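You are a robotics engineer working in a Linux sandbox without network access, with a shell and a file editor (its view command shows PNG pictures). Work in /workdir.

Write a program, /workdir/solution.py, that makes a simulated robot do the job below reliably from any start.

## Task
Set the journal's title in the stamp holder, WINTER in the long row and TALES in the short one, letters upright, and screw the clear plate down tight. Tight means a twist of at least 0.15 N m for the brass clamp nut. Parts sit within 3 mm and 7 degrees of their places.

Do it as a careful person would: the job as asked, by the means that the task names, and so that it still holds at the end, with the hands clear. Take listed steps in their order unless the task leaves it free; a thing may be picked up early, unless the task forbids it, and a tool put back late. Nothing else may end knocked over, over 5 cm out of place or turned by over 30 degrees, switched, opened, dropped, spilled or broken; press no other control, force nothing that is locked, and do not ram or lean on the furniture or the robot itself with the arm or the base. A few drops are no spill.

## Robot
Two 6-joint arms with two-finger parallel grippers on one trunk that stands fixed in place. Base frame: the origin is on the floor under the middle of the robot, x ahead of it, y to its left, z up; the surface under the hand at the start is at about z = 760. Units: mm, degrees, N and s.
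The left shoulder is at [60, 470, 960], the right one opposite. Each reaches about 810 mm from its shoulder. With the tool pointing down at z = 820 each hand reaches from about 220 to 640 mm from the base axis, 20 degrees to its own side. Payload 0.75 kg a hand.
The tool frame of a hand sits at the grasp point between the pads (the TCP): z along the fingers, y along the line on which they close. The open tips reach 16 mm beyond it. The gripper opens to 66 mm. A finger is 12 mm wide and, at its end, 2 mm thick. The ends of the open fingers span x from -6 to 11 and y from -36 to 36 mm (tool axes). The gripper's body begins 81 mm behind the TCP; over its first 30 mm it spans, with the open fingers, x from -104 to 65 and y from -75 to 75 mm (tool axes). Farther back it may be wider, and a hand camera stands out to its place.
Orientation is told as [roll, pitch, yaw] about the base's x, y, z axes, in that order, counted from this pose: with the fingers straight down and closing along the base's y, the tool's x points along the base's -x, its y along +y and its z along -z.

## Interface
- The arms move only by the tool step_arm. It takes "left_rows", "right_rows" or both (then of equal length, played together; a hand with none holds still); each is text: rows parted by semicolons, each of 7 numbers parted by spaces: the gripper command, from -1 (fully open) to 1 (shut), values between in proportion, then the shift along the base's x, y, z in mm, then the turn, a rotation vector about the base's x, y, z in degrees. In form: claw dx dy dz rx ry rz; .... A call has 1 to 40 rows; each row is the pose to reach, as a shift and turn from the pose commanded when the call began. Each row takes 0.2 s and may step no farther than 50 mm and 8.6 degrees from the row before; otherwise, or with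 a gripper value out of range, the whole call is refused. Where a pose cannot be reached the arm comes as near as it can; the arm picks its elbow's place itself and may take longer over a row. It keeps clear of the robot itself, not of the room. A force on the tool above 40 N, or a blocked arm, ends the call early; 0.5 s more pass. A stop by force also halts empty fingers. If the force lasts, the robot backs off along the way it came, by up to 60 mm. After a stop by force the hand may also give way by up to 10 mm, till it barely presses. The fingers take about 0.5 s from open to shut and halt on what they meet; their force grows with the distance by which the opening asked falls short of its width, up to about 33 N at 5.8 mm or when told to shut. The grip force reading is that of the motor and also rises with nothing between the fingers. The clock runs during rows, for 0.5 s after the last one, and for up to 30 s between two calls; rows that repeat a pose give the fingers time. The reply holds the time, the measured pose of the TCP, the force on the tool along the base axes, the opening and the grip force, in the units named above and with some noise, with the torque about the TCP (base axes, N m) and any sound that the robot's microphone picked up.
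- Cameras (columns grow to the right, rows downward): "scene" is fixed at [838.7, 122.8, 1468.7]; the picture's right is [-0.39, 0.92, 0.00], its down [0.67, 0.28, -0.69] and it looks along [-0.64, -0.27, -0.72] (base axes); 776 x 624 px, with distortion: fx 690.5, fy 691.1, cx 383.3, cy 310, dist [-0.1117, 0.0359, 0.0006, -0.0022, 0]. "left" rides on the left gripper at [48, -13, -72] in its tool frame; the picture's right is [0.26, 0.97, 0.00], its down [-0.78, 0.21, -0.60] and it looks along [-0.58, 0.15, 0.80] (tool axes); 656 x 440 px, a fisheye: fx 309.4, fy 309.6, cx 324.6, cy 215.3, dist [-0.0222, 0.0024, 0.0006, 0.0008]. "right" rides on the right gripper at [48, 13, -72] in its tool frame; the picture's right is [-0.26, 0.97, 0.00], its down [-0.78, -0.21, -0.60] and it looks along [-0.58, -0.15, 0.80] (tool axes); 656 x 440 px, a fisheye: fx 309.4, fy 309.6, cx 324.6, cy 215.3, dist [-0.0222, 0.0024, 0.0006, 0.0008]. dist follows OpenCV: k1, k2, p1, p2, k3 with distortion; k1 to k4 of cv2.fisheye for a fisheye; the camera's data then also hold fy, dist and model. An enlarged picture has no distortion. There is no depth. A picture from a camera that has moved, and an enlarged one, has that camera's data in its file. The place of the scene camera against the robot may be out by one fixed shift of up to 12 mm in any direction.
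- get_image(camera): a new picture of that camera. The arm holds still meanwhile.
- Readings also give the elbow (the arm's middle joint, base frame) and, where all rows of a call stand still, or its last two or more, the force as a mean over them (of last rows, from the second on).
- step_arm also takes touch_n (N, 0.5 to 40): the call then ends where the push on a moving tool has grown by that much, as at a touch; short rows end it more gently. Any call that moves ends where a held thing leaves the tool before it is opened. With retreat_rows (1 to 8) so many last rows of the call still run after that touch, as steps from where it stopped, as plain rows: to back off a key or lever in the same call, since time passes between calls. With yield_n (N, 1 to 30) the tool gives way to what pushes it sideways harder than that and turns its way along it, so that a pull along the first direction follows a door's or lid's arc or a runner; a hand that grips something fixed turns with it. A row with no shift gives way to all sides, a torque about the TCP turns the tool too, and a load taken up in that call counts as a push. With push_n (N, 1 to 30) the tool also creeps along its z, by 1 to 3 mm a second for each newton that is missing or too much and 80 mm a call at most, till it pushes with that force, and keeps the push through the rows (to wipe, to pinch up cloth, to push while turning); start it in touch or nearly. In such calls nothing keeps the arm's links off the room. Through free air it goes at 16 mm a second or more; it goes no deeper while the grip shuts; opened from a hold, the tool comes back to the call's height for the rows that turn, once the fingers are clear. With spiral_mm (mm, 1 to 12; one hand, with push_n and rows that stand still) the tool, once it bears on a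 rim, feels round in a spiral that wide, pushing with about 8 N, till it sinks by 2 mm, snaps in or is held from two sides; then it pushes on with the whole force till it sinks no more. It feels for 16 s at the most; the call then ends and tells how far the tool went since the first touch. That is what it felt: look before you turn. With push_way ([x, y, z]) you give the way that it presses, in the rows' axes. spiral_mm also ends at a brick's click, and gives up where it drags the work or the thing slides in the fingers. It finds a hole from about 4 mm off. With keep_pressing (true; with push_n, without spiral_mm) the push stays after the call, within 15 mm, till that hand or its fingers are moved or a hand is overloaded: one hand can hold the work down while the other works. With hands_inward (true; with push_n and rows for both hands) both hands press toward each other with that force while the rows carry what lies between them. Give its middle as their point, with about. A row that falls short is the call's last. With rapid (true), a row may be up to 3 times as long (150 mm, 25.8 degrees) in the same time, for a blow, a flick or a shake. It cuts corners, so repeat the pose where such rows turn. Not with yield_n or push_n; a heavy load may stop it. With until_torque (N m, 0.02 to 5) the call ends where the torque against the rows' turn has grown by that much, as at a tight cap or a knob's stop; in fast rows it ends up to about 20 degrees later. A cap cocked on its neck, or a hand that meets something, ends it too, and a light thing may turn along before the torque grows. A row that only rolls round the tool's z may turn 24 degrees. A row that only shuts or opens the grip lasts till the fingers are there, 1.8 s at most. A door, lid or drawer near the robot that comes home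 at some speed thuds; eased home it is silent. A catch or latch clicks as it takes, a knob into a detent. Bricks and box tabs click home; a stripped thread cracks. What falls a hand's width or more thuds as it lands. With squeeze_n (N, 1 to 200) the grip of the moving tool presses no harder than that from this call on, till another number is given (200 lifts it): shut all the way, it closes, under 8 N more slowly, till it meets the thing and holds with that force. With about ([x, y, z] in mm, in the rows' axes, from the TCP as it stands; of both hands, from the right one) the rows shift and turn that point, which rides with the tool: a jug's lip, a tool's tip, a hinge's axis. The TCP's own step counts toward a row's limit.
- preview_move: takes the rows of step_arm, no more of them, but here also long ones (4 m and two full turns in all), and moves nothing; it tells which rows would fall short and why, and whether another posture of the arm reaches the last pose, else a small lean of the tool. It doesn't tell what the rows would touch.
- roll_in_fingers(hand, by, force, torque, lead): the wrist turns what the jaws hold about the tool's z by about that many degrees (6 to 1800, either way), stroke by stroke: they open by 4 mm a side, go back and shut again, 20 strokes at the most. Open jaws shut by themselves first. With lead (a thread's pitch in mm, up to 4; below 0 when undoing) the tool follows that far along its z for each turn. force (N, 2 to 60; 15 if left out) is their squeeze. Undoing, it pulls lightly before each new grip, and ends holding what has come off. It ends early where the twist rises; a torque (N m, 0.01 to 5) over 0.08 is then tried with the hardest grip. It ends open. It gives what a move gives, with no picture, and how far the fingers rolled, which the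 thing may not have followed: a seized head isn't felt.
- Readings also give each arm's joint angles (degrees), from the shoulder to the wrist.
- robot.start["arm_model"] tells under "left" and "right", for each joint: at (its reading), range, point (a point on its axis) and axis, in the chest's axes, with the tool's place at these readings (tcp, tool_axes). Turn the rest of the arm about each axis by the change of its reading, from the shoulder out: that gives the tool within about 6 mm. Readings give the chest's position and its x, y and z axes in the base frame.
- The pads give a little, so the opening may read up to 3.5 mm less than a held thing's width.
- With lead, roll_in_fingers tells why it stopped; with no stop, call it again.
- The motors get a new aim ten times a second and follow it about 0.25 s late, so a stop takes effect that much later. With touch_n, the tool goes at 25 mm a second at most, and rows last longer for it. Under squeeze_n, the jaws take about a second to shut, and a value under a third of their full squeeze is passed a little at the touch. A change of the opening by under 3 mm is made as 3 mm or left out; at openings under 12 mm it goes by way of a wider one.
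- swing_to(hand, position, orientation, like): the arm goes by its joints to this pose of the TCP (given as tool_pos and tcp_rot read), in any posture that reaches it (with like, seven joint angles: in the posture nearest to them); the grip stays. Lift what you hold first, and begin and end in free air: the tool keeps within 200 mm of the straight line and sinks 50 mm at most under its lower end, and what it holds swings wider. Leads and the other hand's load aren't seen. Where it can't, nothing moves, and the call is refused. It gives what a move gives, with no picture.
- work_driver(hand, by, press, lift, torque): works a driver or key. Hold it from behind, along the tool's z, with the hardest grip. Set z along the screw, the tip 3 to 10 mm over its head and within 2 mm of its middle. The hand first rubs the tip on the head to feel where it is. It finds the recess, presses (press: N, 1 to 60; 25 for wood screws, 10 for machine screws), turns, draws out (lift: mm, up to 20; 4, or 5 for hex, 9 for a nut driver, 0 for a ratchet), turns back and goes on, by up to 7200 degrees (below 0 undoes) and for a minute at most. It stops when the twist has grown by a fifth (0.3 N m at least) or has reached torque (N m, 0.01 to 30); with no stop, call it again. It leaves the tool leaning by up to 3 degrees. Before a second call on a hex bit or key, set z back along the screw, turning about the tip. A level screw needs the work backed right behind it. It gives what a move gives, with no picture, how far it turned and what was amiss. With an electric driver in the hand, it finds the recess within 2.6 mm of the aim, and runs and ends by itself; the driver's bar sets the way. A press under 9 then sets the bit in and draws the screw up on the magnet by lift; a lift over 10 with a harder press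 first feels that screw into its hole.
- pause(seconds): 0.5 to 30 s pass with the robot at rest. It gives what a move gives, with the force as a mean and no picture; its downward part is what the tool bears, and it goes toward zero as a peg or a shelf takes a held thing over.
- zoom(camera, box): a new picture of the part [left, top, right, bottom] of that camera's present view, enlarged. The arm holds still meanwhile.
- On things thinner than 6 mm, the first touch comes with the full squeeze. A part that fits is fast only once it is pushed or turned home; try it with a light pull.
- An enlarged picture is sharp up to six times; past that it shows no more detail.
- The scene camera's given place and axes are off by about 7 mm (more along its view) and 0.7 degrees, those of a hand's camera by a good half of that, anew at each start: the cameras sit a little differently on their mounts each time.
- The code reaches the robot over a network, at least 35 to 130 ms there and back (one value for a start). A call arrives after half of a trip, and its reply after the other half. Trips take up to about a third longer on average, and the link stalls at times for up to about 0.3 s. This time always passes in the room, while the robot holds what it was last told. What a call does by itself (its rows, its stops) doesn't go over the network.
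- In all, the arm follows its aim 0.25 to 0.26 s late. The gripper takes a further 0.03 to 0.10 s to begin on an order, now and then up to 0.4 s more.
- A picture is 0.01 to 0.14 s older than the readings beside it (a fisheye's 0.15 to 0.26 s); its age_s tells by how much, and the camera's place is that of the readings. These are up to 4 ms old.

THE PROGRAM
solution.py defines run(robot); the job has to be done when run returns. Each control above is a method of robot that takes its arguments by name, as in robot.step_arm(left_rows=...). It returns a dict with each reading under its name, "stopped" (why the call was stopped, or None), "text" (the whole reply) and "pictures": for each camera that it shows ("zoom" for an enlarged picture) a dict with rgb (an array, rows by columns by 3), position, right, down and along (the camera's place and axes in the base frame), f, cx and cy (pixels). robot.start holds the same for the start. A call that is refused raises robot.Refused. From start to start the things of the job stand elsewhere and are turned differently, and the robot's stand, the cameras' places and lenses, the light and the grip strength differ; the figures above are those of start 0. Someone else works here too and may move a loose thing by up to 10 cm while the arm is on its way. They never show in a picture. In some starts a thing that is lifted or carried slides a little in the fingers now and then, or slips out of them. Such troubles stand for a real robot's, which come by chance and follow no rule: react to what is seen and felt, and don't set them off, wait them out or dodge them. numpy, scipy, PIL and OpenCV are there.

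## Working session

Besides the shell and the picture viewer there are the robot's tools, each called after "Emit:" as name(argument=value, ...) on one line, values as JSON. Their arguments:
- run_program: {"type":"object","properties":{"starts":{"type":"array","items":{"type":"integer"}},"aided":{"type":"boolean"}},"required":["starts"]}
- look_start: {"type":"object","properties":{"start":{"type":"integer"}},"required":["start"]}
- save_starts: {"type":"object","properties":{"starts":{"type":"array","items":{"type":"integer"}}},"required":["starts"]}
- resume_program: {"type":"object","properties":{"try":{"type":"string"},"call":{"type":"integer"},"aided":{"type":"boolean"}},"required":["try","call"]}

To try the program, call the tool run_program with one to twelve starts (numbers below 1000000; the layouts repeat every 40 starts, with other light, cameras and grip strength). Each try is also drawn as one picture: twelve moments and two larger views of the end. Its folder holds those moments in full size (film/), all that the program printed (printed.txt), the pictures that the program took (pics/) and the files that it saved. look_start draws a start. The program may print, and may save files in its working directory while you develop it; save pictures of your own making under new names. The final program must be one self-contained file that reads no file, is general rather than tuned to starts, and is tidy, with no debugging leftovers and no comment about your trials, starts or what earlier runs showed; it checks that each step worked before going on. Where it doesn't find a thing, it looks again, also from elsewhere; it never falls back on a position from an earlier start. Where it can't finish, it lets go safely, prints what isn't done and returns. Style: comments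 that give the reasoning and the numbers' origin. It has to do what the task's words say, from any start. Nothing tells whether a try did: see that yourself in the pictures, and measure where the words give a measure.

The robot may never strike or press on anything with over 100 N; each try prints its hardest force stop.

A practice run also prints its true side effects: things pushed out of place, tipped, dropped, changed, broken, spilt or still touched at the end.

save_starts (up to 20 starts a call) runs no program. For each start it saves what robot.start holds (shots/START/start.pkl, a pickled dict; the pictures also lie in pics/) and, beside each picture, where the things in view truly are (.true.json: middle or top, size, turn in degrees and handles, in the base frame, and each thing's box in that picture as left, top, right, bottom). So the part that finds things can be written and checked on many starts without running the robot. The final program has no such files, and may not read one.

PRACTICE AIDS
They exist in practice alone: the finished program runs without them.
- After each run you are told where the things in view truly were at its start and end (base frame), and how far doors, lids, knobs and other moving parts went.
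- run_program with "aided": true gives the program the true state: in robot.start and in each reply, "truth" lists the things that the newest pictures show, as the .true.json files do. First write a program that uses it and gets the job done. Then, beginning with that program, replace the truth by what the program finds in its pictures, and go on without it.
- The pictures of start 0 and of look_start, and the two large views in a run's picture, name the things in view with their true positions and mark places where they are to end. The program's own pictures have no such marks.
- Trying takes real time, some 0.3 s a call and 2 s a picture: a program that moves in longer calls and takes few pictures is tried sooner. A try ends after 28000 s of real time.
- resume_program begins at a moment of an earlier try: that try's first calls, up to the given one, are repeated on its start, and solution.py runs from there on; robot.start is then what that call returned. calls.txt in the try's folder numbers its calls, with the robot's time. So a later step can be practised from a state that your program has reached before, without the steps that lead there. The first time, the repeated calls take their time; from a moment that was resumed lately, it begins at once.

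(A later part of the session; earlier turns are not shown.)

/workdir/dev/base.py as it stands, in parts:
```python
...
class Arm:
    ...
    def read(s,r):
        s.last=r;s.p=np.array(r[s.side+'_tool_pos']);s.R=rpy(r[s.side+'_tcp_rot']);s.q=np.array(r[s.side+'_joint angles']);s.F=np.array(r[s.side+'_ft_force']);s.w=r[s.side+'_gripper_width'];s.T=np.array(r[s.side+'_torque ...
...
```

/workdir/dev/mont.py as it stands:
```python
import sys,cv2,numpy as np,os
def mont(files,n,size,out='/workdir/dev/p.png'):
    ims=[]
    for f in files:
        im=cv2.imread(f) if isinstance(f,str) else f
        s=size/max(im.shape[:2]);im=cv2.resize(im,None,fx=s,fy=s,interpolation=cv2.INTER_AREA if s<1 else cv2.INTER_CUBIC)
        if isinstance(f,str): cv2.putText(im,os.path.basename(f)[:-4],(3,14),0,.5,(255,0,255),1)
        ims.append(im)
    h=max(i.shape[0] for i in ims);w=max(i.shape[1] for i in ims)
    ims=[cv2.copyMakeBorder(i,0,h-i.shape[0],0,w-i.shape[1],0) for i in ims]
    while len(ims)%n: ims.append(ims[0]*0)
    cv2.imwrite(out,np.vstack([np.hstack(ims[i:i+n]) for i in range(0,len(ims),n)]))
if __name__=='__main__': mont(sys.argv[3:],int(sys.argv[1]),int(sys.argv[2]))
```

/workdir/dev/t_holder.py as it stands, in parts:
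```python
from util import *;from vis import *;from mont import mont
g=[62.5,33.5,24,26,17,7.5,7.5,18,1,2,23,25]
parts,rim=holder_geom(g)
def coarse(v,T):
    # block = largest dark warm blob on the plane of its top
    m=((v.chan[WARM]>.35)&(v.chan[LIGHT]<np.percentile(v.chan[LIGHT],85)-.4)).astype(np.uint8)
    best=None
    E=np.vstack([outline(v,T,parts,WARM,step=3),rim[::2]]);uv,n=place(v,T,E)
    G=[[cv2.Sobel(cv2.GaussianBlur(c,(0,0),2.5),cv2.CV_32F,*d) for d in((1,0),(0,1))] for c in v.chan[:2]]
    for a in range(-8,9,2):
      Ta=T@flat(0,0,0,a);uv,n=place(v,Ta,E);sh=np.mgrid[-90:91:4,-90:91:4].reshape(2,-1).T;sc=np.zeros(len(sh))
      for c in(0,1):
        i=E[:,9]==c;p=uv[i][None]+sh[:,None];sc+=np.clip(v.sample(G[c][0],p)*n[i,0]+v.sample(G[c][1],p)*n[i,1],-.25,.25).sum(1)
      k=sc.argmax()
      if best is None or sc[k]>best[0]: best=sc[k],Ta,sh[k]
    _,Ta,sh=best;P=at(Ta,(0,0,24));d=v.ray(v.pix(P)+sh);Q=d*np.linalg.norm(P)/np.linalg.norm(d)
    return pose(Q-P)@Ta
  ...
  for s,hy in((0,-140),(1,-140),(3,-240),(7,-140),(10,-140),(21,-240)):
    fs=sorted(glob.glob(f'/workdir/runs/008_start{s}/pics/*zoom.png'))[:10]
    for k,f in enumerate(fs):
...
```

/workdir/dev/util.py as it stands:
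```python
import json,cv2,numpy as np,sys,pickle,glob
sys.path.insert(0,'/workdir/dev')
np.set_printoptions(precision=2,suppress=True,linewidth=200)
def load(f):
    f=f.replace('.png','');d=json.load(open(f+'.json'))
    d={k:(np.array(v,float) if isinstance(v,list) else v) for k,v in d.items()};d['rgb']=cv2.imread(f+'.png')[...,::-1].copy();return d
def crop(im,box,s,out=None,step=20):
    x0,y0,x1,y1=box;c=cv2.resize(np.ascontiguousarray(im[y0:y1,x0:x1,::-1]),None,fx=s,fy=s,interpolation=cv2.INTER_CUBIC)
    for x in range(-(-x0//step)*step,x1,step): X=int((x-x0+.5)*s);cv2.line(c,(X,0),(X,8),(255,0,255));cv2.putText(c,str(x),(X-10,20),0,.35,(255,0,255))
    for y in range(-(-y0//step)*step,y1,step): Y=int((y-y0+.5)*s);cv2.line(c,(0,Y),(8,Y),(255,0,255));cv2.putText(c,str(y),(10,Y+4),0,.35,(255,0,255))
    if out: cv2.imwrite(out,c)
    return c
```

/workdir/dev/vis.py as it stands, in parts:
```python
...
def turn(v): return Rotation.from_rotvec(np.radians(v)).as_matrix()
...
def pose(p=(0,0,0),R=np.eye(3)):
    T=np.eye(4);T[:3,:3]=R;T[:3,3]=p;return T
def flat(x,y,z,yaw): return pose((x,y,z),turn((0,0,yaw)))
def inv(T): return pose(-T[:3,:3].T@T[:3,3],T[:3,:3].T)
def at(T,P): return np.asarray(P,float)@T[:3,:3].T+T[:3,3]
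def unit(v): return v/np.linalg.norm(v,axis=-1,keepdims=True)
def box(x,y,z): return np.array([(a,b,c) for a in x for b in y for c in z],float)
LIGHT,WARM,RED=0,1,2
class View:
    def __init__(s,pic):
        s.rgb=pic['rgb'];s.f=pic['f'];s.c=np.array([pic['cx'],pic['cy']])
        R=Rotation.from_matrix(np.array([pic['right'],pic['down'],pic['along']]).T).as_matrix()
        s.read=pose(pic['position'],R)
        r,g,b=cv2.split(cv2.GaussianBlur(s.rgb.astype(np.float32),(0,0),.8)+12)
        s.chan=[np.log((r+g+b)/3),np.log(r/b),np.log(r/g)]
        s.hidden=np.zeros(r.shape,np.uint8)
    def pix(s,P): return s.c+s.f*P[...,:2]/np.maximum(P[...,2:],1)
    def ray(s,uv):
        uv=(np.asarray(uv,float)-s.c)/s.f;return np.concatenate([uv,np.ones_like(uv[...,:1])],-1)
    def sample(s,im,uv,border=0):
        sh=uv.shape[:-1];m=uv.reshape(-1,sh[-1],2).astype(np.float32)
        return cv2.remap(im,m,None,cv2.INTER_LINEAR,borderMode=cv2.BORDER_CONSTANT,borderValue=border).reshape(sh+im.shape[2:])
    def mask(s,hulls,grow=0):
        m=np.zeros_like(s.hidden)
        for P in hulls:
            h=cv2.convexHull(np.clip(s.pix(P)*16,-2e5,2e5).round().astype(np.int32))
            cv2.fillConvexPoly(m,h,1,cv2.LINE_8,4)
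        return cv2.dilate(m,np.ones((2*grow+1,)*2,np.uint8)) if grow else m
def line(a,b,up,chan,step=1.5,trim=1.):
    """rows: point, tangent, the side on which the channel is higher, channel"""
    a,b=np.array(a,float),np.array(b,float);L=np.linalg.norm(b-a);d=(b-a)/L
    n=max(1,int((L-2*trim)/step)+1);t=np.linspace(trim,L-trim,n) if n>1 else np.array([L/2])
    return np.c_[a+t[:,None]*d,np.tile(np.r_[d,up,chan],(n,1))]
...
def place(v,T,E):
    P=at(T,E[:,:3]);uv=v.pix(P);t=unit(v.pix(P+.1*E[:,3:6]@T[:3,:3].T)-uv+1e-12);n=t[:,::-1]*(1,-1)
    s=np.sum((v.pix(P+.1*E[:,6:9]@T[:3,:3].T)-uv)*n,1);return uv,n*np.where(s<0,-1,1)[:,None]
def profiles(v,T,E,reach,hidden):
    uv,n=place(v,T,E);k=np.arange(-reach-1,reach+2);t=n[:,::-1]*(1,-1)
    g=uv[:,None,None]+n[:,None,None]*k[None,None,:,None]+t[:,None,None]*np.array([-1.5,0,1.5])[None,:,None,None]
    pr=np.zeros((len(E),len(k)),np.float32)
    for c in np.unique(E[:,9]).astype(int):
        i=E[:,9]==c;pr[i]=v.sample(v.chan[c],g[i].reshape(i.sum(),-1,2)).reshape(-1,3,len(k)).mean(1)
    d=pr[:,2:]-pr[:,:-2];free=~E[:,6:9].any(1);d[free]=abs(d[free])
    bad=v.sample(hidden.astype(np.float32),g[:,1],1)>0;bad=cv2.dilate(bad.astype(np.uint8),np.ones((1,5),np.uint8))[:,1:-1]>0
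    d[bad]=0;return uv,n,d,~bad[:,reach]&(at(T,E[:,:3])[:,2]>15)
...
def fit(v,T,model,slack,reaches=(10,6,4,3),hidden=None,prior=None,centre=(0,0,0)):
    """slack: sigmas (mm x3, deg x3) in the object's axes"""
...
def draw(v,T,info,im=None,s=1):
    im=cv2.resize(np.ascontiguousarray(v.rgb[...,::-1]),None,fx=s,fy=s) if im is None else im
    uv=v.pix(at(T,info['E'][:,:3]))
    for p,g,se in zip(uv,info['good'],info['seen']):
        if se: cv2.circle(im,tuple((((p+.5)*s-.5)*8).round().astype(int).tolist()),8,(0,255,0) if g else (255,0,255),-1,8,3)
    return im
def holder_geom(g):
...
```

View /workdir/dev/p.png

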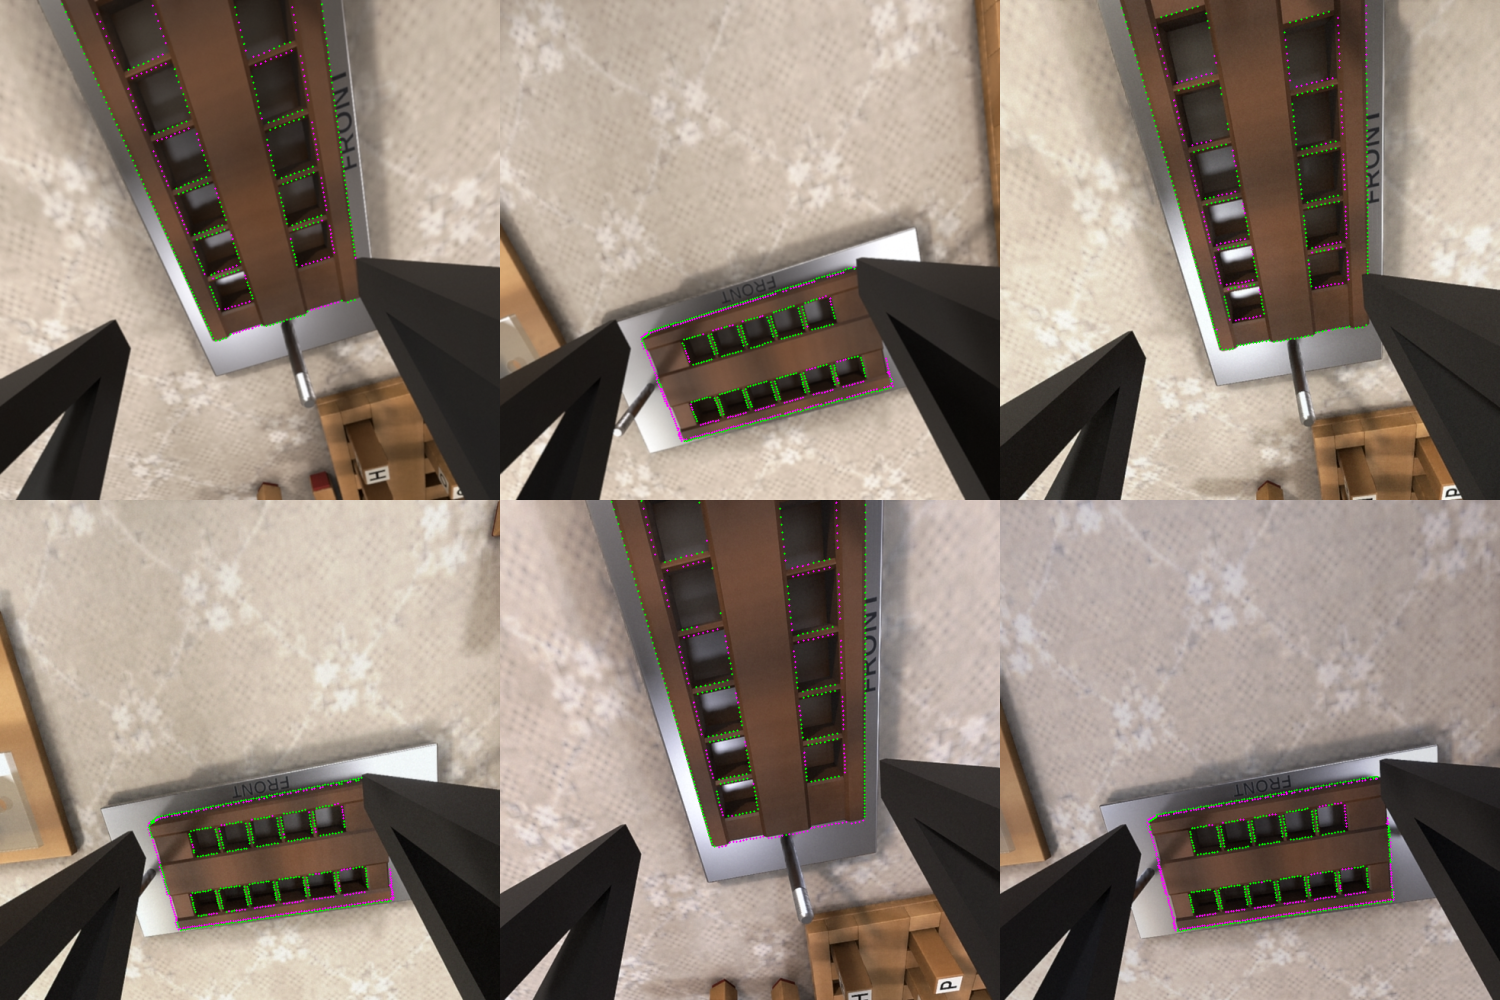

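```bash
cd /workdir/dev; cat > t_bundle.py <<'E'
from util import *;from vis import *;from mont import mont
import vis
from t_holder import coarse
names='bx by h1 h2 pitch px py ry c1 c2 zx zy'.split()
g=np.array([62.5,33.5,24,26,17,7.5,7.5,18,1,2,23,25.])
data=[d for d in pickle.load(open('hold.pkl','rb')) if d[0] in(0,1,3,10,21)]
V=[]
for s,k,f,T,H in data:
    v=View(load(f));v.hidden=cv2.dilate(cv2.morphologyEx(((v.chan[WARM]<.25)&(v.chan[LIGHT]<4.4)).astype(np.uint8),cv2.MORPH_OPEN,np.ones((41,41),np.uint8)),np.ones((7,7),np.uint8));V.append([v,T])
for f in('004_start0/pics/002_zoom','007_start0/pics/001_zoom','007_start0/pics/002_zoom'):
    v=View(load('../runs/'+f));W=v.read.copy();W[:3,:3]=turn([-.57,.41,.15])@W[:3,:3];W[:3,3]+=[-14.24,.19,-11.9];V.append([v,inv(W)@flat(440,-140,760,-90)])
base=box((-95,95),(-45,45),(0,6))
def segs(g):
    parts,rim=holder_geom(g);return parts,rim
def model(v,T,g,keep=None):
    bx,by,h1,h2,pitch,px,py,ry,c1,c2,zx,zy=g;parts,_=holder_geom(g);S=[]
    for y,n in((ry,6),(-ry,5)):
        for x in (np.arange(n)-(n-1)/2)*pitch:
            for s in(-1,1):
                S.append(((x+s*px,y-py,zx),(x+s*px,y+py,zx),(s,0,0),0,6));S.append(((x-px,y+s*py,zy),(x+px,y+s*py,zy),(0,s,0),0,6))
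    if keep is None:
        keep=[];eye=inv(T)[:3,3]
        for k,P in enumerate(parts+[base]):
            h=cv2.convexHull(v.pix(at(T,P)).astype(np.float32),returnPoints=False)[:,0]
            for i,j in zip(h,np.roll(h,1)):
                L=np.linalg.norm(P[i]-P[j])
                if L<4 or (k==4 and P[i,2]+P[j,2]<12): continue
                n=unit(np.cross(P[i]-eye,P[j]-eye));n*=np.sign(n@(P.mean(0)-eye));keep.append((k,i,j,n,int(L/2)))
    for k,i,j,n,c in keep: P=(parts+[base])[k];S.append((P[i],P[j],n*(k<4),WARM if k<4 else 0,c))
    E=[]
    for a,b,up,ch,c in S:
        a,b=np.array(a,float),np.array(b,float);t=np.linspace(.15,.85,c) if c<8 else np.linspace(.04,.96,c)
        E.append(np.c_[a+t[:,None]*(b-a),np.tile(np.r_[unit(b-a),up,ch],(c,1))])
    return np.vstack(E),keep,parts
for it,reach in enumerate((8,6,6,5,4,4,3,3,3)):
    A=np.diag(1/np.array([3.]*12)**2);b=np.zeros(12);sh=[];ims=[]
    for vt in V:
        v,T=vt;E,keep,parts=model(v,T,g);uv,n=place(v,T,E);m=v.mask([at(T,P) for P in parts]).astype(np.float32)
        use=np.where(E[:,6:9].any(1)&(E[:,9]==0),True,v.sample(m,(uv-3*n)[None])[0]<.5)
        T,info=fit(v,T,lambda T:E[use],[30]*3+[5]*3,(reach,reach),centre=(0,0,24));vt[1]=T;sh.append(info['share'])
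        if it==8 and len(ims)<100: ims.append(draw(v,T,info))
        n,w,r=info['n'],info['w'],info['r'];P=at(T,E[use,:3]);gg=np.c_[n,-np.sum(n*P[:,:2],1)/P[:,2]]*v.f/P[:,2:]@T[:3,:3]
        J=np.c_[gg,np.cross(E[use,:3],gg)];G=np.stack([np.sum((model(v,T,g+.01*e,keep)[0]-E)[use,:3]/.01*gg,1) for e in np.eye(12)],1)
        k=w/(1+(r/max(1.2,reach/2))**2)**2;JJ=J.T@(J*k[:,None])+np.eye(6)*1e-3;JG=J.T@(G*k[:,None])
        A+=G.T@(G*k[:,None])-JG.T@np.linalg.solve(JJ,JG);b+=G.T@(k*r)-JG.T@np.linalg.solve(JJ,J.T@(k*r))
    g+=np.linalg.solve(A,b)*1.3;print(reach,g,'%.2f'%np.mean(sh))
print(names);mont([ims[2],ims[13],ims[-2]],3,600)
E
time python3 t_bundle.py
```

```text
8 [62.27 34.53 23.82 24.93 17.27  7.72  7.56 18.35 -5.25  2.66 23.14 21.54] 0.61
6 [62.16 34.74 23.86 22.54 17.3   7.76  7.52 18.38 -4.52  1.16 23.13 21.61] 0.74
6 [62.17 34.83 23.79 24.09 17.31  7.76  7.5  18.38 -1.7   2.96 23.06 21.63] 0.78
5 [62.23 34.86 23.71 23.95 17.34  7.78  7.48 18.38 -1.34  2.98 22.82 21.66] 0.80
4 [62.25 34.87 23.69 24.05 17.36  7.79  7.47 18.39 -1.12  3.14 22.69 21.66] 0.80
4 [62.25 34.87 23.69 24.08 17.36  7.8   7.47 18.39 -0.99  3.19 22.64 21.67] 0.80
3 [62.23 34.87 23.71 24.16 17.37  7.81  7.47 18.39 -0.92  3.24 22.62 21.68] 0.80
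3 [62.21 34.86 23.76 24.29 17.37  7.82  7.47 18.39 -0.81  3.32 22.64 21.69] 0.80
3 [62.2  34.86 23.78 24.43 17.37  7.82  7.47 18.39 -0.67  3.44 22.66 21.69] 0.79
['bx', 'by', 'h1', 'h2', 'pitch', 'px', 'py', 'ry', 'c1', 'c2', 'zx', 'zy']
real	0m22.767s
user	0m22.472s
sys	0m0.476s
```

View /workdir/dev/p.png

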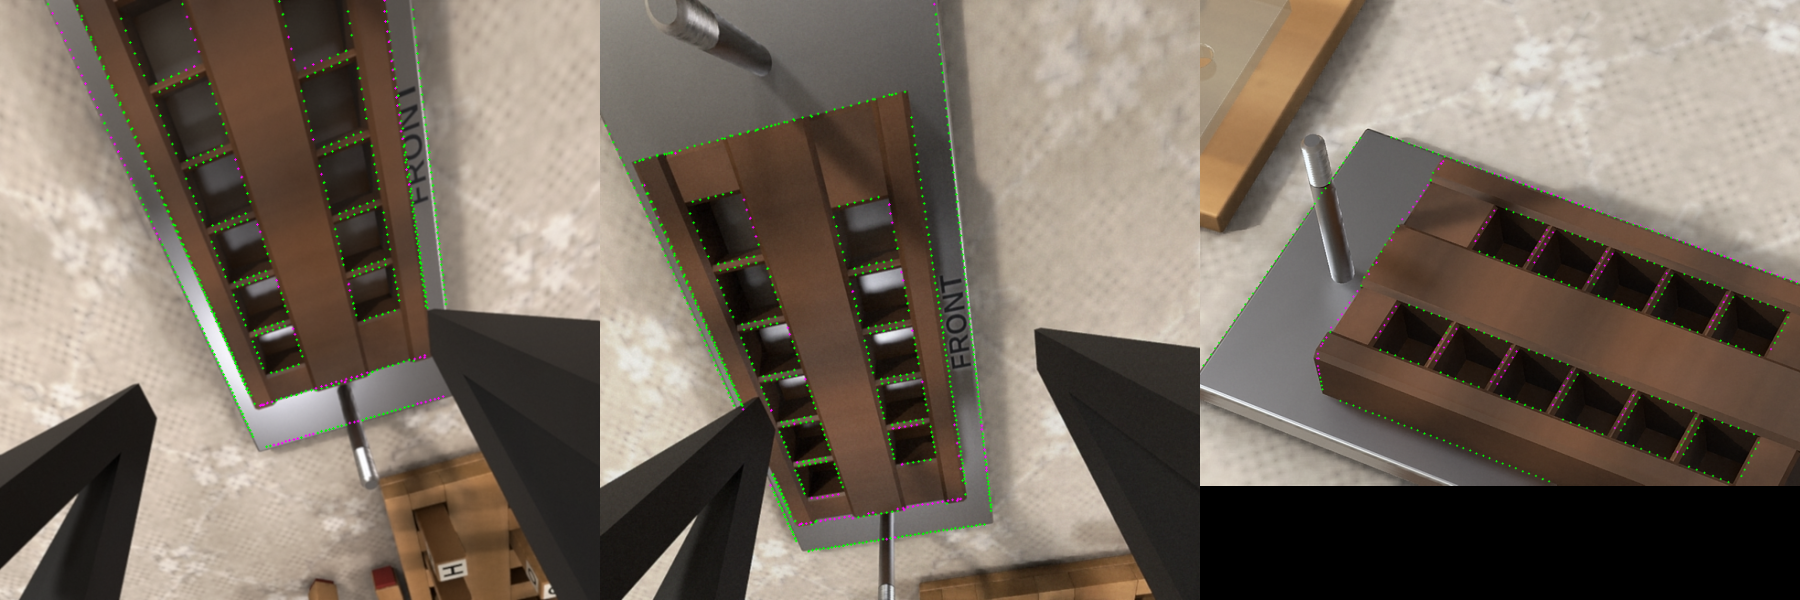

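```bash
cd /workdir
f() { ls runs/008_start$1/pics/*zoom.png | sed -n "$2p"; }; python3 dev/mont.py 3 560 $(f 1 16) $(f 7 17) $(f 10 17) $(f 7 18) $(f 10 19) $(f 1 20); python3 - <<'E'
import cv2,json,numpy as np,sys
sys.path.insert(0,'/workdir/dev')
from mont import mont
ims=[]
for s in (0,3,7,10,13,21,24,25,26,27,30,35,38):
    im=cv2.imread(f'/workdir/shots/{s}/pics/000_scene.png')
    for t in json.load(open(f'/workdir/shots/{s}/pics/000_scene.true.json'))['things']:
        if t['tilt']==90:
            b=t['box'];u,v=(b[0]+b[2])//2,(b[1]+b[3])//2;c=cv2.resize(im[v-35:v+35,u-35:u+35],(200,200),interpolation=cv2.INTER_CUBIC);cv2.putText(c,f"{s} {t['name'][7]}",(3,16),0,.6,(255,0,255),2);ims.append(c)
mont(ims,8,200,'/workdir/dev/p1.png')
E
```

```text
(no output)
```

View /workdir/dev/p.png

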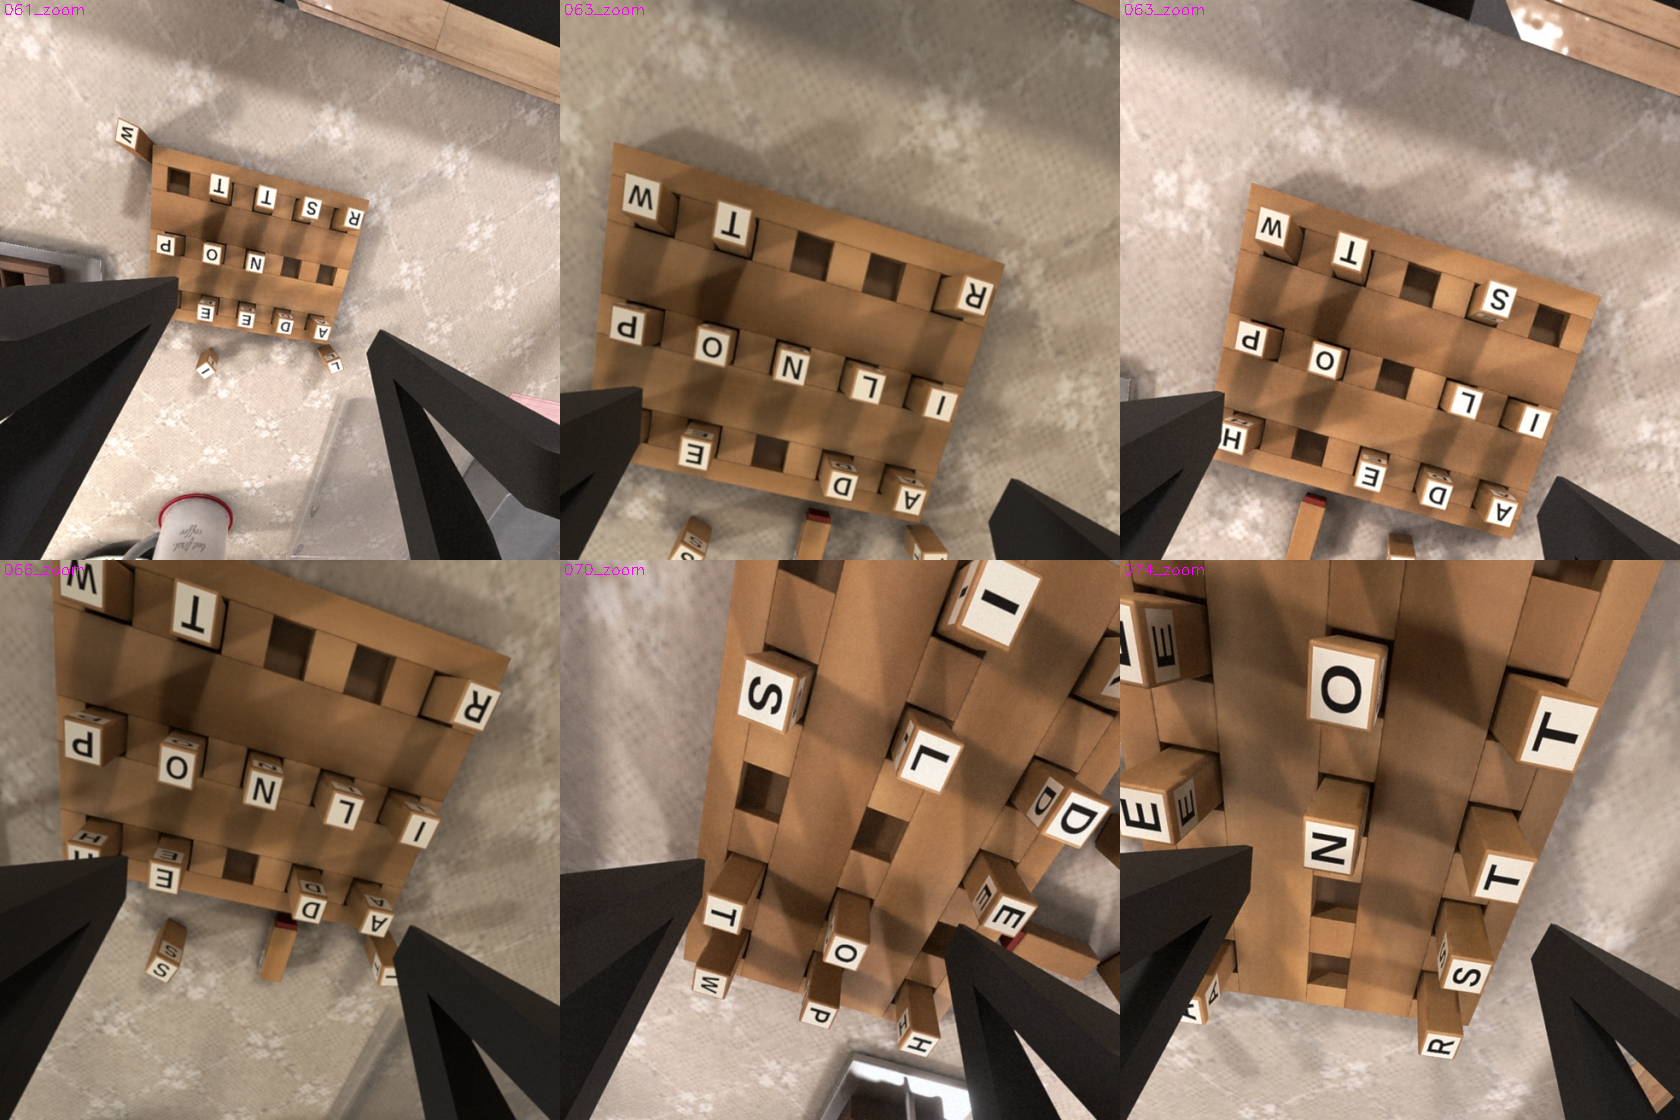

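View /workdir/dev/p1.png

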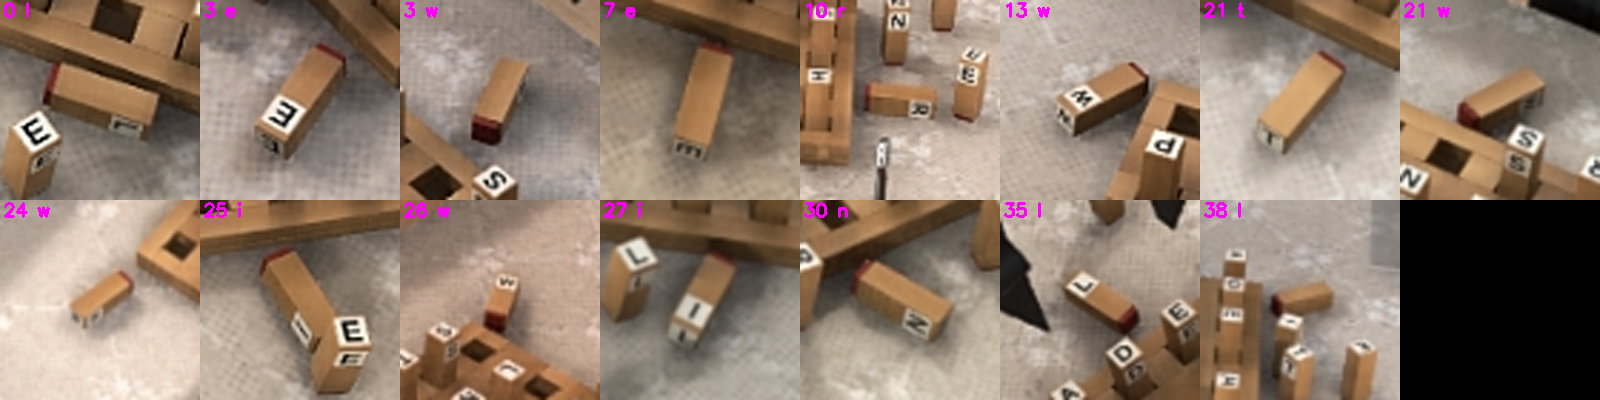

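```bash
cd /workdir/dev; cat > t_glyph0.py <<'E'
from util import *;from vis import *;from mont import mont
P=[]
for s in(0,1,7,10):
  for f in sorted(glob.glob(f'/workdir/runs/008_start{s}/pics/*zoom.png'))[16:20]:
    v=View(load(f));m=((v.chan[WARM]<.42)&(v.chan[LIGHT]>4.95)).astype(np.uint8)
    cs,h=cv2.findContours(m,cv2.RETR_CCOMP,cv2.CHAIN_APPROX_NONE)
    for c,hh in zip(cs,h[0]):
        A=cv2.contourArea(c)
        if hh[3]>=0 or hh[2]<0 or not 900<A<15000: continue
        q=cv2.approxPolyDP(c,.04*cv2.arcLength(c,True),True)[:,0]
        if len(q)!=4 or abs(cv2.contourArea(q)-A)>.1*A: continue
        r=v.ray(q)@v.read[:3,:3].T;W=v.read[:3,3]+r*((808-v.read[2,3])/r[:,2])[:,None];c0=W.mean(0)
        L=np.linalg.norm(W-np.roll(W,1,0),axis=1)
        if L.max()/L.min()>1.25: continue
        T=inv(v.read)@flat(*c0,-90);h=L.mean()/2;T=pose(T[:3,3]*(6/h-1))@T
        E=np.vstack([line((s*6,-6,0),(s*6,6,0),(-s,0,0),0,.5) for s in(-1,1)]+[line((-6,s*6,0),(6,s*6,0),(0,-s,0),0,.5) for s in(-1,1)])
        E[:,9]=WARM;E[:,6:9]*=-1
        T,i=fit(v,T,lambda T:E,[5,5,20,4,4,20],(5,3,2,2))
        if i['share']<.9: continue
        k=(np.arange(128)-63.5)/8;G=np.stack(np.broadcast_arrays(k[None],-k[:,None],0*k[None]),-1)
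        P.append((A,v.sample(v.rgb,v.pix(at(T,G)))))
P.sort(key=lambda p:-p[0]);print(len(P));pickle.dump(P,open('patch.pkl','wb'))
ims=[]
for i,(A,p) in enumerate(P[:96]):
    p=p[...,::-1].copy();cv2.putText(p,str(i),(2,26),0,1,(255,0,255),2);ims.append(p)
mont(ims,16,64)
E
python3 t_glyph0.py; fc-list | head; find / -name "*.ttf" 2>/dev/null | head
```

```text
109
```

View /workdir/dev/p.png

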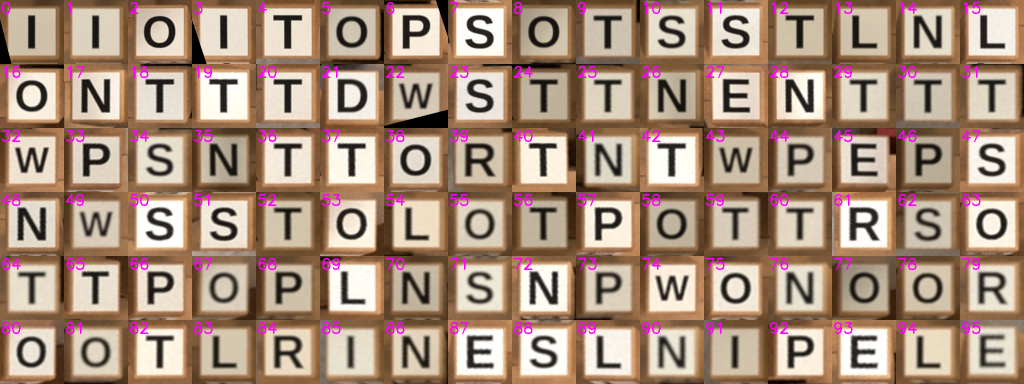

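```bash
cd /workdir/dev; cat > t_glyph1.py <<'E'
from util import *;from vis import *;from mont import mont
P=pickle.load(open('patch.pkl','rb'))
idx=dict(I=[0,1,3],O=[2,5,8,16],T=[4,9,12,18,19],P=[6,33,44],S=[7,10,11,23],L=[13,15,54],N=[14,17,26,28],D=[21],W=[22,32,43],E=[27,45],R=[39,61])
G={k:[P[i][1] for i in v] for k,v in idx.items()}
v=View(load('../runs/004_start0/pics/001_zoom'));W=v.read.copy();W[:3,:3]=turn([-.57,.41,.15])@W[:3,:3];W[:3,3]+=[-14.24,.19,-11.9]
E=np.vstack([line((s*6,-6,0),(s*6,6,0),(-s,0,0),0,.5) for s in(-1,1)]+[line((-6,s*6,0),(6,s*6,0),(0,-s,0),0,.5) for s in(-1,1)]);E[:,9]=WARM;E[:,6:9]*=-1
for k,p in(('H',(416,17,808,-90)),('A',(446,147,802,-137))):
    T,i=fit(v,inv(W)@flat(*p),lambda T:E,[5,5,10,1,1,5],(10,5,3,2,2));print(i['share'])
    t=(np.arange(128)-63.5)/8;g=np.stack(np.broadcast_arrays(t[None],-t[:,None],0*t[None]),-1);G[k]=[v.sample(v.rgb,v.pix(at(T,g)))]
out={};ims=[]
for k in sorted(G):
    a=np.mean([(lambda g:(g-np.percentile(g[30:98,30:98],4))/(np.percentile(g[30:98,30:98],80)-np.percentile(g[30:98,30:98],4)))(p.mean(2)) for p in G[k]],0)
    a=cv2.resize(a,None,fx=4,fy=4,interpolation=cv2.INTER_CUBIC);m=(a<.5).astype(np.uint8);m[:96]=m[-96:]=0;m[:,:96]=m[:,-96:]=0
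    cs,_=cv2.findContours(m,cv2.RETR_CCOMP,cv2.CHAIN_APPROX_NONE)
    out[k]=[(cv2.approxPolyDP(c,3.5,True)[:,0]-255.5)/32*(1,-1) for c in cs if cv2.contourArea(c)>500]
    im=cv2.cvtColor(np.clip(a*200,0,255).astype(np.uint8),cv2.COLOR_GRAY2BGR)
    for c in out[k]: cv2.polylines(im,[(c*(1,-1)*32+255.5).round().astype(np.int32)],True,(0,0,255),2)
    ims.append(im);b=np.vstack(out[k]);print(k,[len(c) for c in out[k]],b.min(0),b.max(0))
pickle.dump(out,open('glyph.pkl','wb'));mont(ims,7,170)
E
python3 t_glyph1.py
```

```text
1.0
0.9761904761904762
A [13, 6] [-4.02 -4.17] [3.92 4.27]
D [14, 11] [-3.55 -4.05] [3.77 4.17]
E [20] [-3.11 -4.02] [3.42 4.05]
H [29] [-3.67 -4.17] [3.64 4.36]
I [8] [-0.92 -4.08] [0.77 4.11]
L [10] [-2.8  -4.05] [3.2  4.08]
N [17] [-3.55 -4.05] [3.42 4.11]
O [18, 16] [-3.92 -3.89] [3.8  3.89]
P [15, 11] [-3.17 -4.05] [3.45 4.08]
R [21, 11] [-3.55 -4.05] [3.61 4.05]
S [38] [-3.45 -4.05] [3.33 4.14]
T [13] [-3.48 -4.11] [3.42 4.14]
W [26] [-4.05 -3.08] [4.02 3.02]
```

View /workdir/dev/p.png

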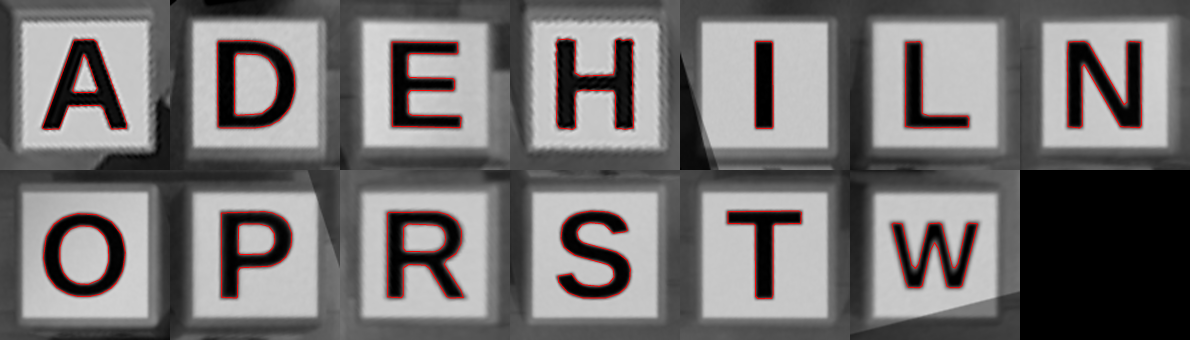

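```bash
cd /workdir/dev; python3 - <<'E'
import pickle,cv2,numpy as np
g=pickle.load(open('glyph.pkl','rb'))
for k in 'ADOPRSWNELT':
    print(k,' | '.join(' '.join('%d,%d'%(round(x*10),round(y*10)) for x,y in cv2.approxPolyDP(c.astype(np.float32),.14,True)[:,0]) for c in g[k]))
E
```

```text
A -10,42 -40,-40 -25,-41 -15,-20 11,-19 18,-23 25,-41 39,-41 39,-36 11,40 8,43 | -1,29 12,-3 9,-7 -10,-7 -12,-5
D -34,41 -35,-39 0,-40 14,-38 23,-33 33,-22 38,-5 37,13 30,27 23,34 10,40 | -17,30 5,28 12,25 20,15 22,5 20,-12 16,-20 6,-27 -17,-29 -19,-26 -19,25
O 25,31 11,38 -7,39 -20,35 -29,29 -36,17 -39,-3 -35,-19 -27,-31 -16,-37 5,-39 15,-37 29,-26 35,-15 38,2 34,19 | -5,27 6,27 12,25 18,18 22,8 22,-6 19,-17 14,-23 3,-28 -7,-27 -15,-23 -20,-16 -24,-7 -24,7 -20,17 -14,24
P 25,35 9,41 -32,40 -31,-40 -16,-39 -16,-16 -14,-12 15,-10 29,-2 34,8 35,20 30,30 | -15,27 -11,29 4,29 13,27 18,20 17,7 9,1 -14,0 -16,2
R -34,40 -35,-40 -22,-40 -20,-38 -20,-12 -15,-9 0,-10 4,-13 20,-39 36,-40 34,-34 18,-9 20,-5 29,1 34,10 34,23 30,32 21,38 12,40 | -20,26 -16,29 11,28 19,21 18,10 9,3 -18,3 -20,6
S -24,35 -30,28 -32,16 -29,7 -19,0 13,-9 17,-13 18,-21 13,-27 4,-30 -11,-28 -22,-18 -35,-20 -34,-25 -25,-35 -11,-40 10,-40 22,-36 29,-30 33,-23 33,-13 30,-5 20,3 -12,12 -15,15 -17,22 -12,28 -5,30 8,29 17,20 31,23 29,29 22,37 12,40 -4,41
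W -40,29 -25,-30 -15,-31 -12,-29 -5,3 0,12 3,6 11,-29 23,-31 25,-29 40,29 32,30 30,29 22,-8 19,-12 16,-11 6,29 4,30 -6,29 -15,-8 -18,-13 -22,-9 -31,29
N -34,40 -35,-39 -24,-40 -21,-38 -22,17 -20,19 15,-39 33,-40 34,-38 34,40 21,40 21,-16 18,-19 -15,39 -20,41
E -31,40 -31,-39 33,-40 34,-31 32,-29 -12,-29 -15,-27 -16,-10 -14,-5 26,-5 28,-3 26,6 -15,7 -16,10 -16,28 -13,30 30,29 30,40
L -27,40 -28,-39 -20,-40 31,-40 30,-29 -5,-29 -12,-27 -12,38 -15,41
T -35,41 -35,30 -9,28 -9,-39 -6,-41 6,-41 8,27 10,29 34,30 34,40
```

```bash
cd /workdir/dev; python3 - <<'E'
s=open('vis.py').read()
s=s.replace("s.chan=[np.log((r+g+b)/3),np.log(r/b),np.log(r/g)]","s.chan=[(r+g+b)/3,np.log(r/b),np.log(r/g)]")
s=s.replace("d=pr[:,2:]-pr[:,:-2];free","d=pr[:,2:]-pr[:,:-2];lit=E[:,9]==LIGHT;d[lit]/=cv2.blur(pr,(21,1))[lit].mean(1)[:,None]+1;free")
open('vis.py','w').write(s)
s=open('t_holder.py').read()
s=s.replace("v.chan[LIGHT]<4.4","v.chan[LIGHT]<81").replace("for c in v.chan[:2]]","for c in (np.log(v.chan[0]),v.chan[1])]").replace("g=[62.5,33.5,24,26,17,7.5,7.5,18,1,2,23,25]","g=[62.2,34.86,23.8,24.4,17.37,7.82,7.47,18.39,1,3.4,22.66,21.7]")
open('t_holder.py','w').write(s)
E
sed -i 's/v.chan\[LIGHT\]<4.4/v.chan[LIGHT]<81/' t_bundle.py
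cat > lab.py <<'E'
from vis import *
GLYPHS={
'A':'-40,-41 -24,-41 -17,-20 16,-20 24,-41 40,-41 9,41 -10,41|-13,-7 12,-7 0,30',
'D':'-35,41 -35,-41 0,-41 14,-38 24,-32 33,-21 38,-2 36,14 30,27 21,35 10,40|-19,28 2,28 13,24 20,14 22,1 20,-12 14,-22 4,-28 -19,-28',
'E':'-31,41 -31,-41 34,-41 34,-28 -15,-28 -15,-6 28,-6 28,7 -15,7 -15,28 31,28 31,41',
'H':'-34,41 -34,-41 -18,-41 -18,-6 18,-6 18,-41 34,-41 34,41 18,41 18,8 -18,8 -18,41',
'I':'-9,41 -9,-41 8,-41 8,41',
'L':'-28,41 -28,-41 32,-41 32,-28 -12,-28 -12,41',
'N':'-35,41 -35,-41 -21,-41 -21,22 15,-41 34,-41 34,41 20,41 20,-22 -16,41',
'O':'0,40 -16,37 -29,29 -37,16 -39,0 -36,-17 -28,-30 -16,-37 0,-40 15,-37 28,-29 36,-16 39,0 36,16 28,29 15,37|0,28 12,25 20,15 23,0 20,-15 12,-25 0,-28 -13,-25 -21,-15 -24,0 -21,15 -13,25',
'P':'-32,41 -32,-41 -16,-41 -16,-12 7,-12 20,-8 30,-1 35,14 32,28 23,37 8,41|-16,28 5,28 14,26 18,15 15,5 6,1 -16,1',
'R':'-35,41 -35,-41 -20,-41 -20,-10 2,-10 19,-41 37,-41 17,-7 29,1 35,16 31,31 21,38 8,41|-20,28 6,28 15,25 19,16 16,7 7,3 -20,3',
'S':'-24,35 -30,28 -32,16 -29,7 -19,0 13,-9 18,-15 17,-24 6,-30 -11,-28 -20,-18 -35,-20 -27,-34 -11,-41 10,-41 22,-36 30,-29 34,-18 30,-5 20,3 -12,12 -17,19 -12,28 0,30 10,28 16,20 31,23 25,35 12,41 -8,41',
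'T':'-35,41 -35,28 -9,28 -9,-41 8,-41 8,28 34,28 34,41',
'W':'-41,30 -26,-31 -12,-31 0,16 11,-31 25,-31 41,30 30,30 18,-17 6,30 -6,30 -19,-17 -30,30'}
LABEL=6.
def loops(k): return [np.array([p.split(',') for p in l.split()],float)*LABEL/60 for l in GLYPHS[k].split('|')]
def label_edges(k):
    rows=[];sq=LABEL*np.array([(-1,-1),(1,-1),(1,1),(-1,1.)])
    for i,L in enumerate([sq]+loops(k)):
        s=np.sign(cv2.contourArea(L.astype(np.float32),True))*(-1 if i==1 else 1)
        for a,b in zip(L,np.roll(L,-1,0)):
            d=b-a;rows.append(line((*a,0),(*b,0),s*unit(np.array([-d[1],d[0],0])),LIGHT,.6,.5))
    return np.vstack(rows)
def label_picture(k):
    im=np.full((320,320),.45,np.float32);h=round(LABEL*16);im[160-h:160+h,160-h:160+h]=1
    return cv2.fillPoly(im,[((L*(16,-16)+159.5)*16).round().astype(np.int32) for L in loops(k)],0,cv2.LINE_8,4)
EDGES={k:label_edges(k) for k in GLYPHS}
PICTURES={k:cv2.GaussianBlur(label_picture(k),(0,0),4) for k in GLYPHS}
def grid(half,n):
    t=np.linspace(-half,half,n);return np.stack(np.broadcast_arrays(t[None],-t[:,None],0*t[None]),-1)
def drawn(k,P): return cv2.remap(PICTURES[k],(P[...,:2]*(16,-16)+159.5).astype(np.float32),None,cv2.INTER_LINEAR)
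def normed(a):
    a=a.reshape(*a.shape[:-2],-1);a=a-a.mean(-1,keepdims=True);return a/(np.linalg.norm(a,axis=-1,keepdims=True)+1e-9)
def moments(P): c=P.mean(0);return c,np.sqrt(np.mean(np.sum((P-c)**2,1)))
def bank():
    rows=[];keys=[];G=grid(6.6,28)
    for k in GLYPHS:
        c,r=moments(grid(5,101)[drawn(k,grid(5,101))<.5])
        for a in range(0,360,6): rows.append(drawn(k,c+G@turn((0,0,a))*r/3.2));keys.append((k,a,c,r))
    return normed(np.array(rows)),keys
BANK,KEYS=bank()
def likeness(v,T,k):
    G=grid(6.6,34);uv=v.pix(at(T,G));ok=v.sample(v.hidden,uv,1)==0
    if ok.mean()<.6: return 0.
    return float(normed(v.sample(v.chan[LIGHT],uv)[ok][None])@normed(drawn(k,G)[ok][None]))
def read_labels(v,plane,tilt=2.):
    """plane: pose in the camera frame of the plane on which labels are expected"""
    eye=inv(plane)[:3,3];px=v.f/abs(eye[2]);L=v.chan[LIGHT];k=int(px*3.5)|1
    paper=cv2.morphologyEx(L,cv2.MORPH_CLOSE,cv2.getStructuringElement(cv2.MORPH_ELLIPSE,(k,k)))
    ink=((L<.62*paper)&(paper>.45*np.percentile(L,95))&(v.hidden==0)).astype(np.uint8)
    n,ids,st,_=cv2.connectedComponentsWithStats(ink);found=[]
    for i in range(1,n):
        x,y,w,h,A=st[i]
        if A<20 or max(w,h)>px*30: continue
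        uv=np.argwhere(ids[y:y+h,x:x+w]==i)[:,::-1]+(x,y);d=v.ray(uv)@plane[:3,:3]
        if (d[:,2]>-.2).any(): continue
        c,r=moments(eye-d*(eye[2]/d[:,2:]))
        if not 1.6<r<4.8: continue
        sc=BANK@normed(v.sample(L,v.pix(at(plane,c+grid(6.6,28)*r/3.2))));best=None;tried=set()
        for j in np.argsort(-sc)[:12]:
            name,a,c0,r0=KEYS[j]
            if sc[j]<max(.55,sc.max()-.08) or any(name==t and abs((a-b+180)%360-180)<20 for t,b in tried): continue
            tried.add((name,a));T=plane@pose(eye+(c-eye)*r0/r,turn((0,0,a)))@pose(-c0)
            reach=max(2,round(v.f/T[2,3]*.7))
            T,info=fit(v,T,lambda T:EDGES[name],(10,10,20,tilt,tilt,20),(reach,reach,2))
            s=likeness(v,T,name)
            if best is None or s>best[0]: best=s,name,T,info
        if best and best[0]>.7: found.append(best)
    return found
E
cat > t_lab.py <<'E'
from util import *;from lab import *;from mont import mont
import time
ims=[]
for s in(0,1,7,10):
  for k,f in enumerate(sorted(glob.glob(f'/workdir/runs/008_start{s}/pics/*zoom.png'))[15:20]):
    v=View(load(f));t=time.time();F=read_labels(v,inv(v.read)@pose((0,0,805)),4)
    print(s,k,'%.1fs'%(time.time()-t),' '.join('%s%.2f/%.0f'%(n,sc,at(v.read,T[:3,3])[2]) for sc,n,T,i in sorted(F,key=lambda x:x[1])))
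    im=None
    for sc,n,T,i in F: im=draw(v,T,i,im)
    if s==7 and k in(0,3): ims.append(im)
mont(ims,2,656)
from scipy.optimize import least_squares
v=View(load('../runs/004_start0/pics/001_zoom'));F=read_labels(v,inv(v.read)@pose((0,0,815)),1)
tr=[(t['name'][7].upper(),np.array(t['centre'])+(0,0,21)) for t in json.load(open('../shots/0/pics/000_scene.true.json'))['things'] if t['name'].startswith('letter') and not t['tilt']]+[('H',np.array([416,17,808.])),('O',np.array([370,51,808.])),('D',np.array([416,119,808.]))]
P=[];U=[];Z=[]
for sc,n,T,i in F:
    c=[(np.linalg.norm(v.pix(at(inv(v.read),p))-v.pix(T[:3,3])),p) for m,p in tr if m==n]
    if c and sc>.85:
        d,p=min(c,key=lambda x:x[0])
        if p[2]>805 and n!='N': P.append(p);U.append(v.pix(T[:3,3]));Z.append(T[2,3])
cam=lambda x:pose(v.read[:3,3]+x[3:],turn(x[:3])@v.read[:3,:3])
s=least_squares(lambda x:np.r_[(v.pix(at(inv(cam(x)),P))-U).ravel()*3,x[:3]/.7,x[3:]/10],np.zeros(6));print(len(P),s.x,abs(s.fun[:-6]).max()/3,'label scale',np.mean(at(inv(cam(s.x)),P)[:,2]/Z))
E
python3 t_lab.py
```

```text
0 0 0.0s 
0 1 0.1s D0.96/815 E0.95/817 I0.97/813 N0.96/815 O0.96/816 P0.97/811 R0.98/813 S0.97/812 T0.97/812 T0.97/814 W0.97/810
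0 2 0.1s A0.92/803 D0.95/812 E0.96/814 E0.92/806 I0.97/811 N0.97/812 O0.97/813 P0.98/810 R0.98/809 S0.98/809 T0.98/808 T0.98/809 W0.97/808
0 3 0.1s H0.93/813 I0.99/808 N0.99/808 O0.94/811 P0.95/808 S0.98/807 T0.97/808 T0.95/808 W0.91/806
0 4 0.1s I0.97/807 N0.96/809 O0.99/808 R0.96/806 S0.97/807 T0.99/807 T0.98/807
1 0 0.1s D0.91/828 L0.82/831 O0.90/834 P0.94/828 R0.95/830 S0.95/831 T0.95/831 T0.93/836
1 1 0.1s A0.98/820 D0.98/822 E0.98/827 E0.98/825 L0.96/809 N0.99/824 O0.99/826 P0.98/824 R0.98/824 S0.99/825 T0.99/826 T0.99/827
1 2 0.1s A0.96/815 D0.97/815 E0.98/821 E0.98/819 I0.96/808 N0.99/819 O0.99/822 P0.99/821 R0.97/818 S0.98/819 T0.99/822 T0.99/820
1 3 0.1s E0.82/815 H0.96/823 N0.98/818 O0.97/819 P0.96/819 S0.97/817 T0.99/819 T0.97/820 W0.92/816
1 4 0.1s E0.97/814 N0.97/816 O0.96/817 R0.96/815 S0.98/817 T0.98/819 T0.98/818
7 0 0.0s I0.86/824
7 1 0.1s A0.97/813 D0.97/813 E0.96/818 I0.98/813 L0.97/815 N0.97/817 O0.97/818 P0.98/816 R0.98/814 T0.98/817 W0.98/817
7 2 0.1s A0.95/810 D0.96/811 E0.97/813 I0.98/810 L0.98/811 N0.98/812 O0.98/814 P0.98/812 R0.98/810 S0.95/801 T0.99/812
7 3 0.1s D0.98/807 H0.95/811 I0.99/807 L0.98/808 N0.98/810 O0.94/810 P0.95/809 T0.96/811 W0.92/810
7 4 0.1s I0.98/808 L0.96/809 N0.98/809 O0.96/808 R0.97/809 T0.99/809
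10 0 0.0s I0.86/801 O0.79/810 S0.92/805
10 1 0.1s A0.97/810 D0.97/809 E0.97/807 H0.76/798 I0.98/807 L0.97/806 O0.98/800 P0.98/792 S0.98/801 T0.98/794 W0.98/790
10 2 0.1s D0.97/807 E0.97/804 E0.95/796 I0.98/805 L0.97/804 N0.94/797 O0.98/799 P0.98/793 S0.98/799 T0.99/793 T0.92/799 W0.98/790
10 3 0.1s D0.97/801 E0.95/801 H0.96/797 I0.99/802 L0.98/799 O0.96/797 P0.94/792 S0.98/797 T0.97/794 W0.92/790
10 4 0.1s E0.97/801 I0.97/802 L0.96/802 O0.98/796 P0.98/793 S0.97/798 T0.99/794 W0.96/791
11 [  0.02   0.18  -0.06 -17.78  -8.86  -9.39] 0.24945289240187662 label scale 1.0306111126992603
```

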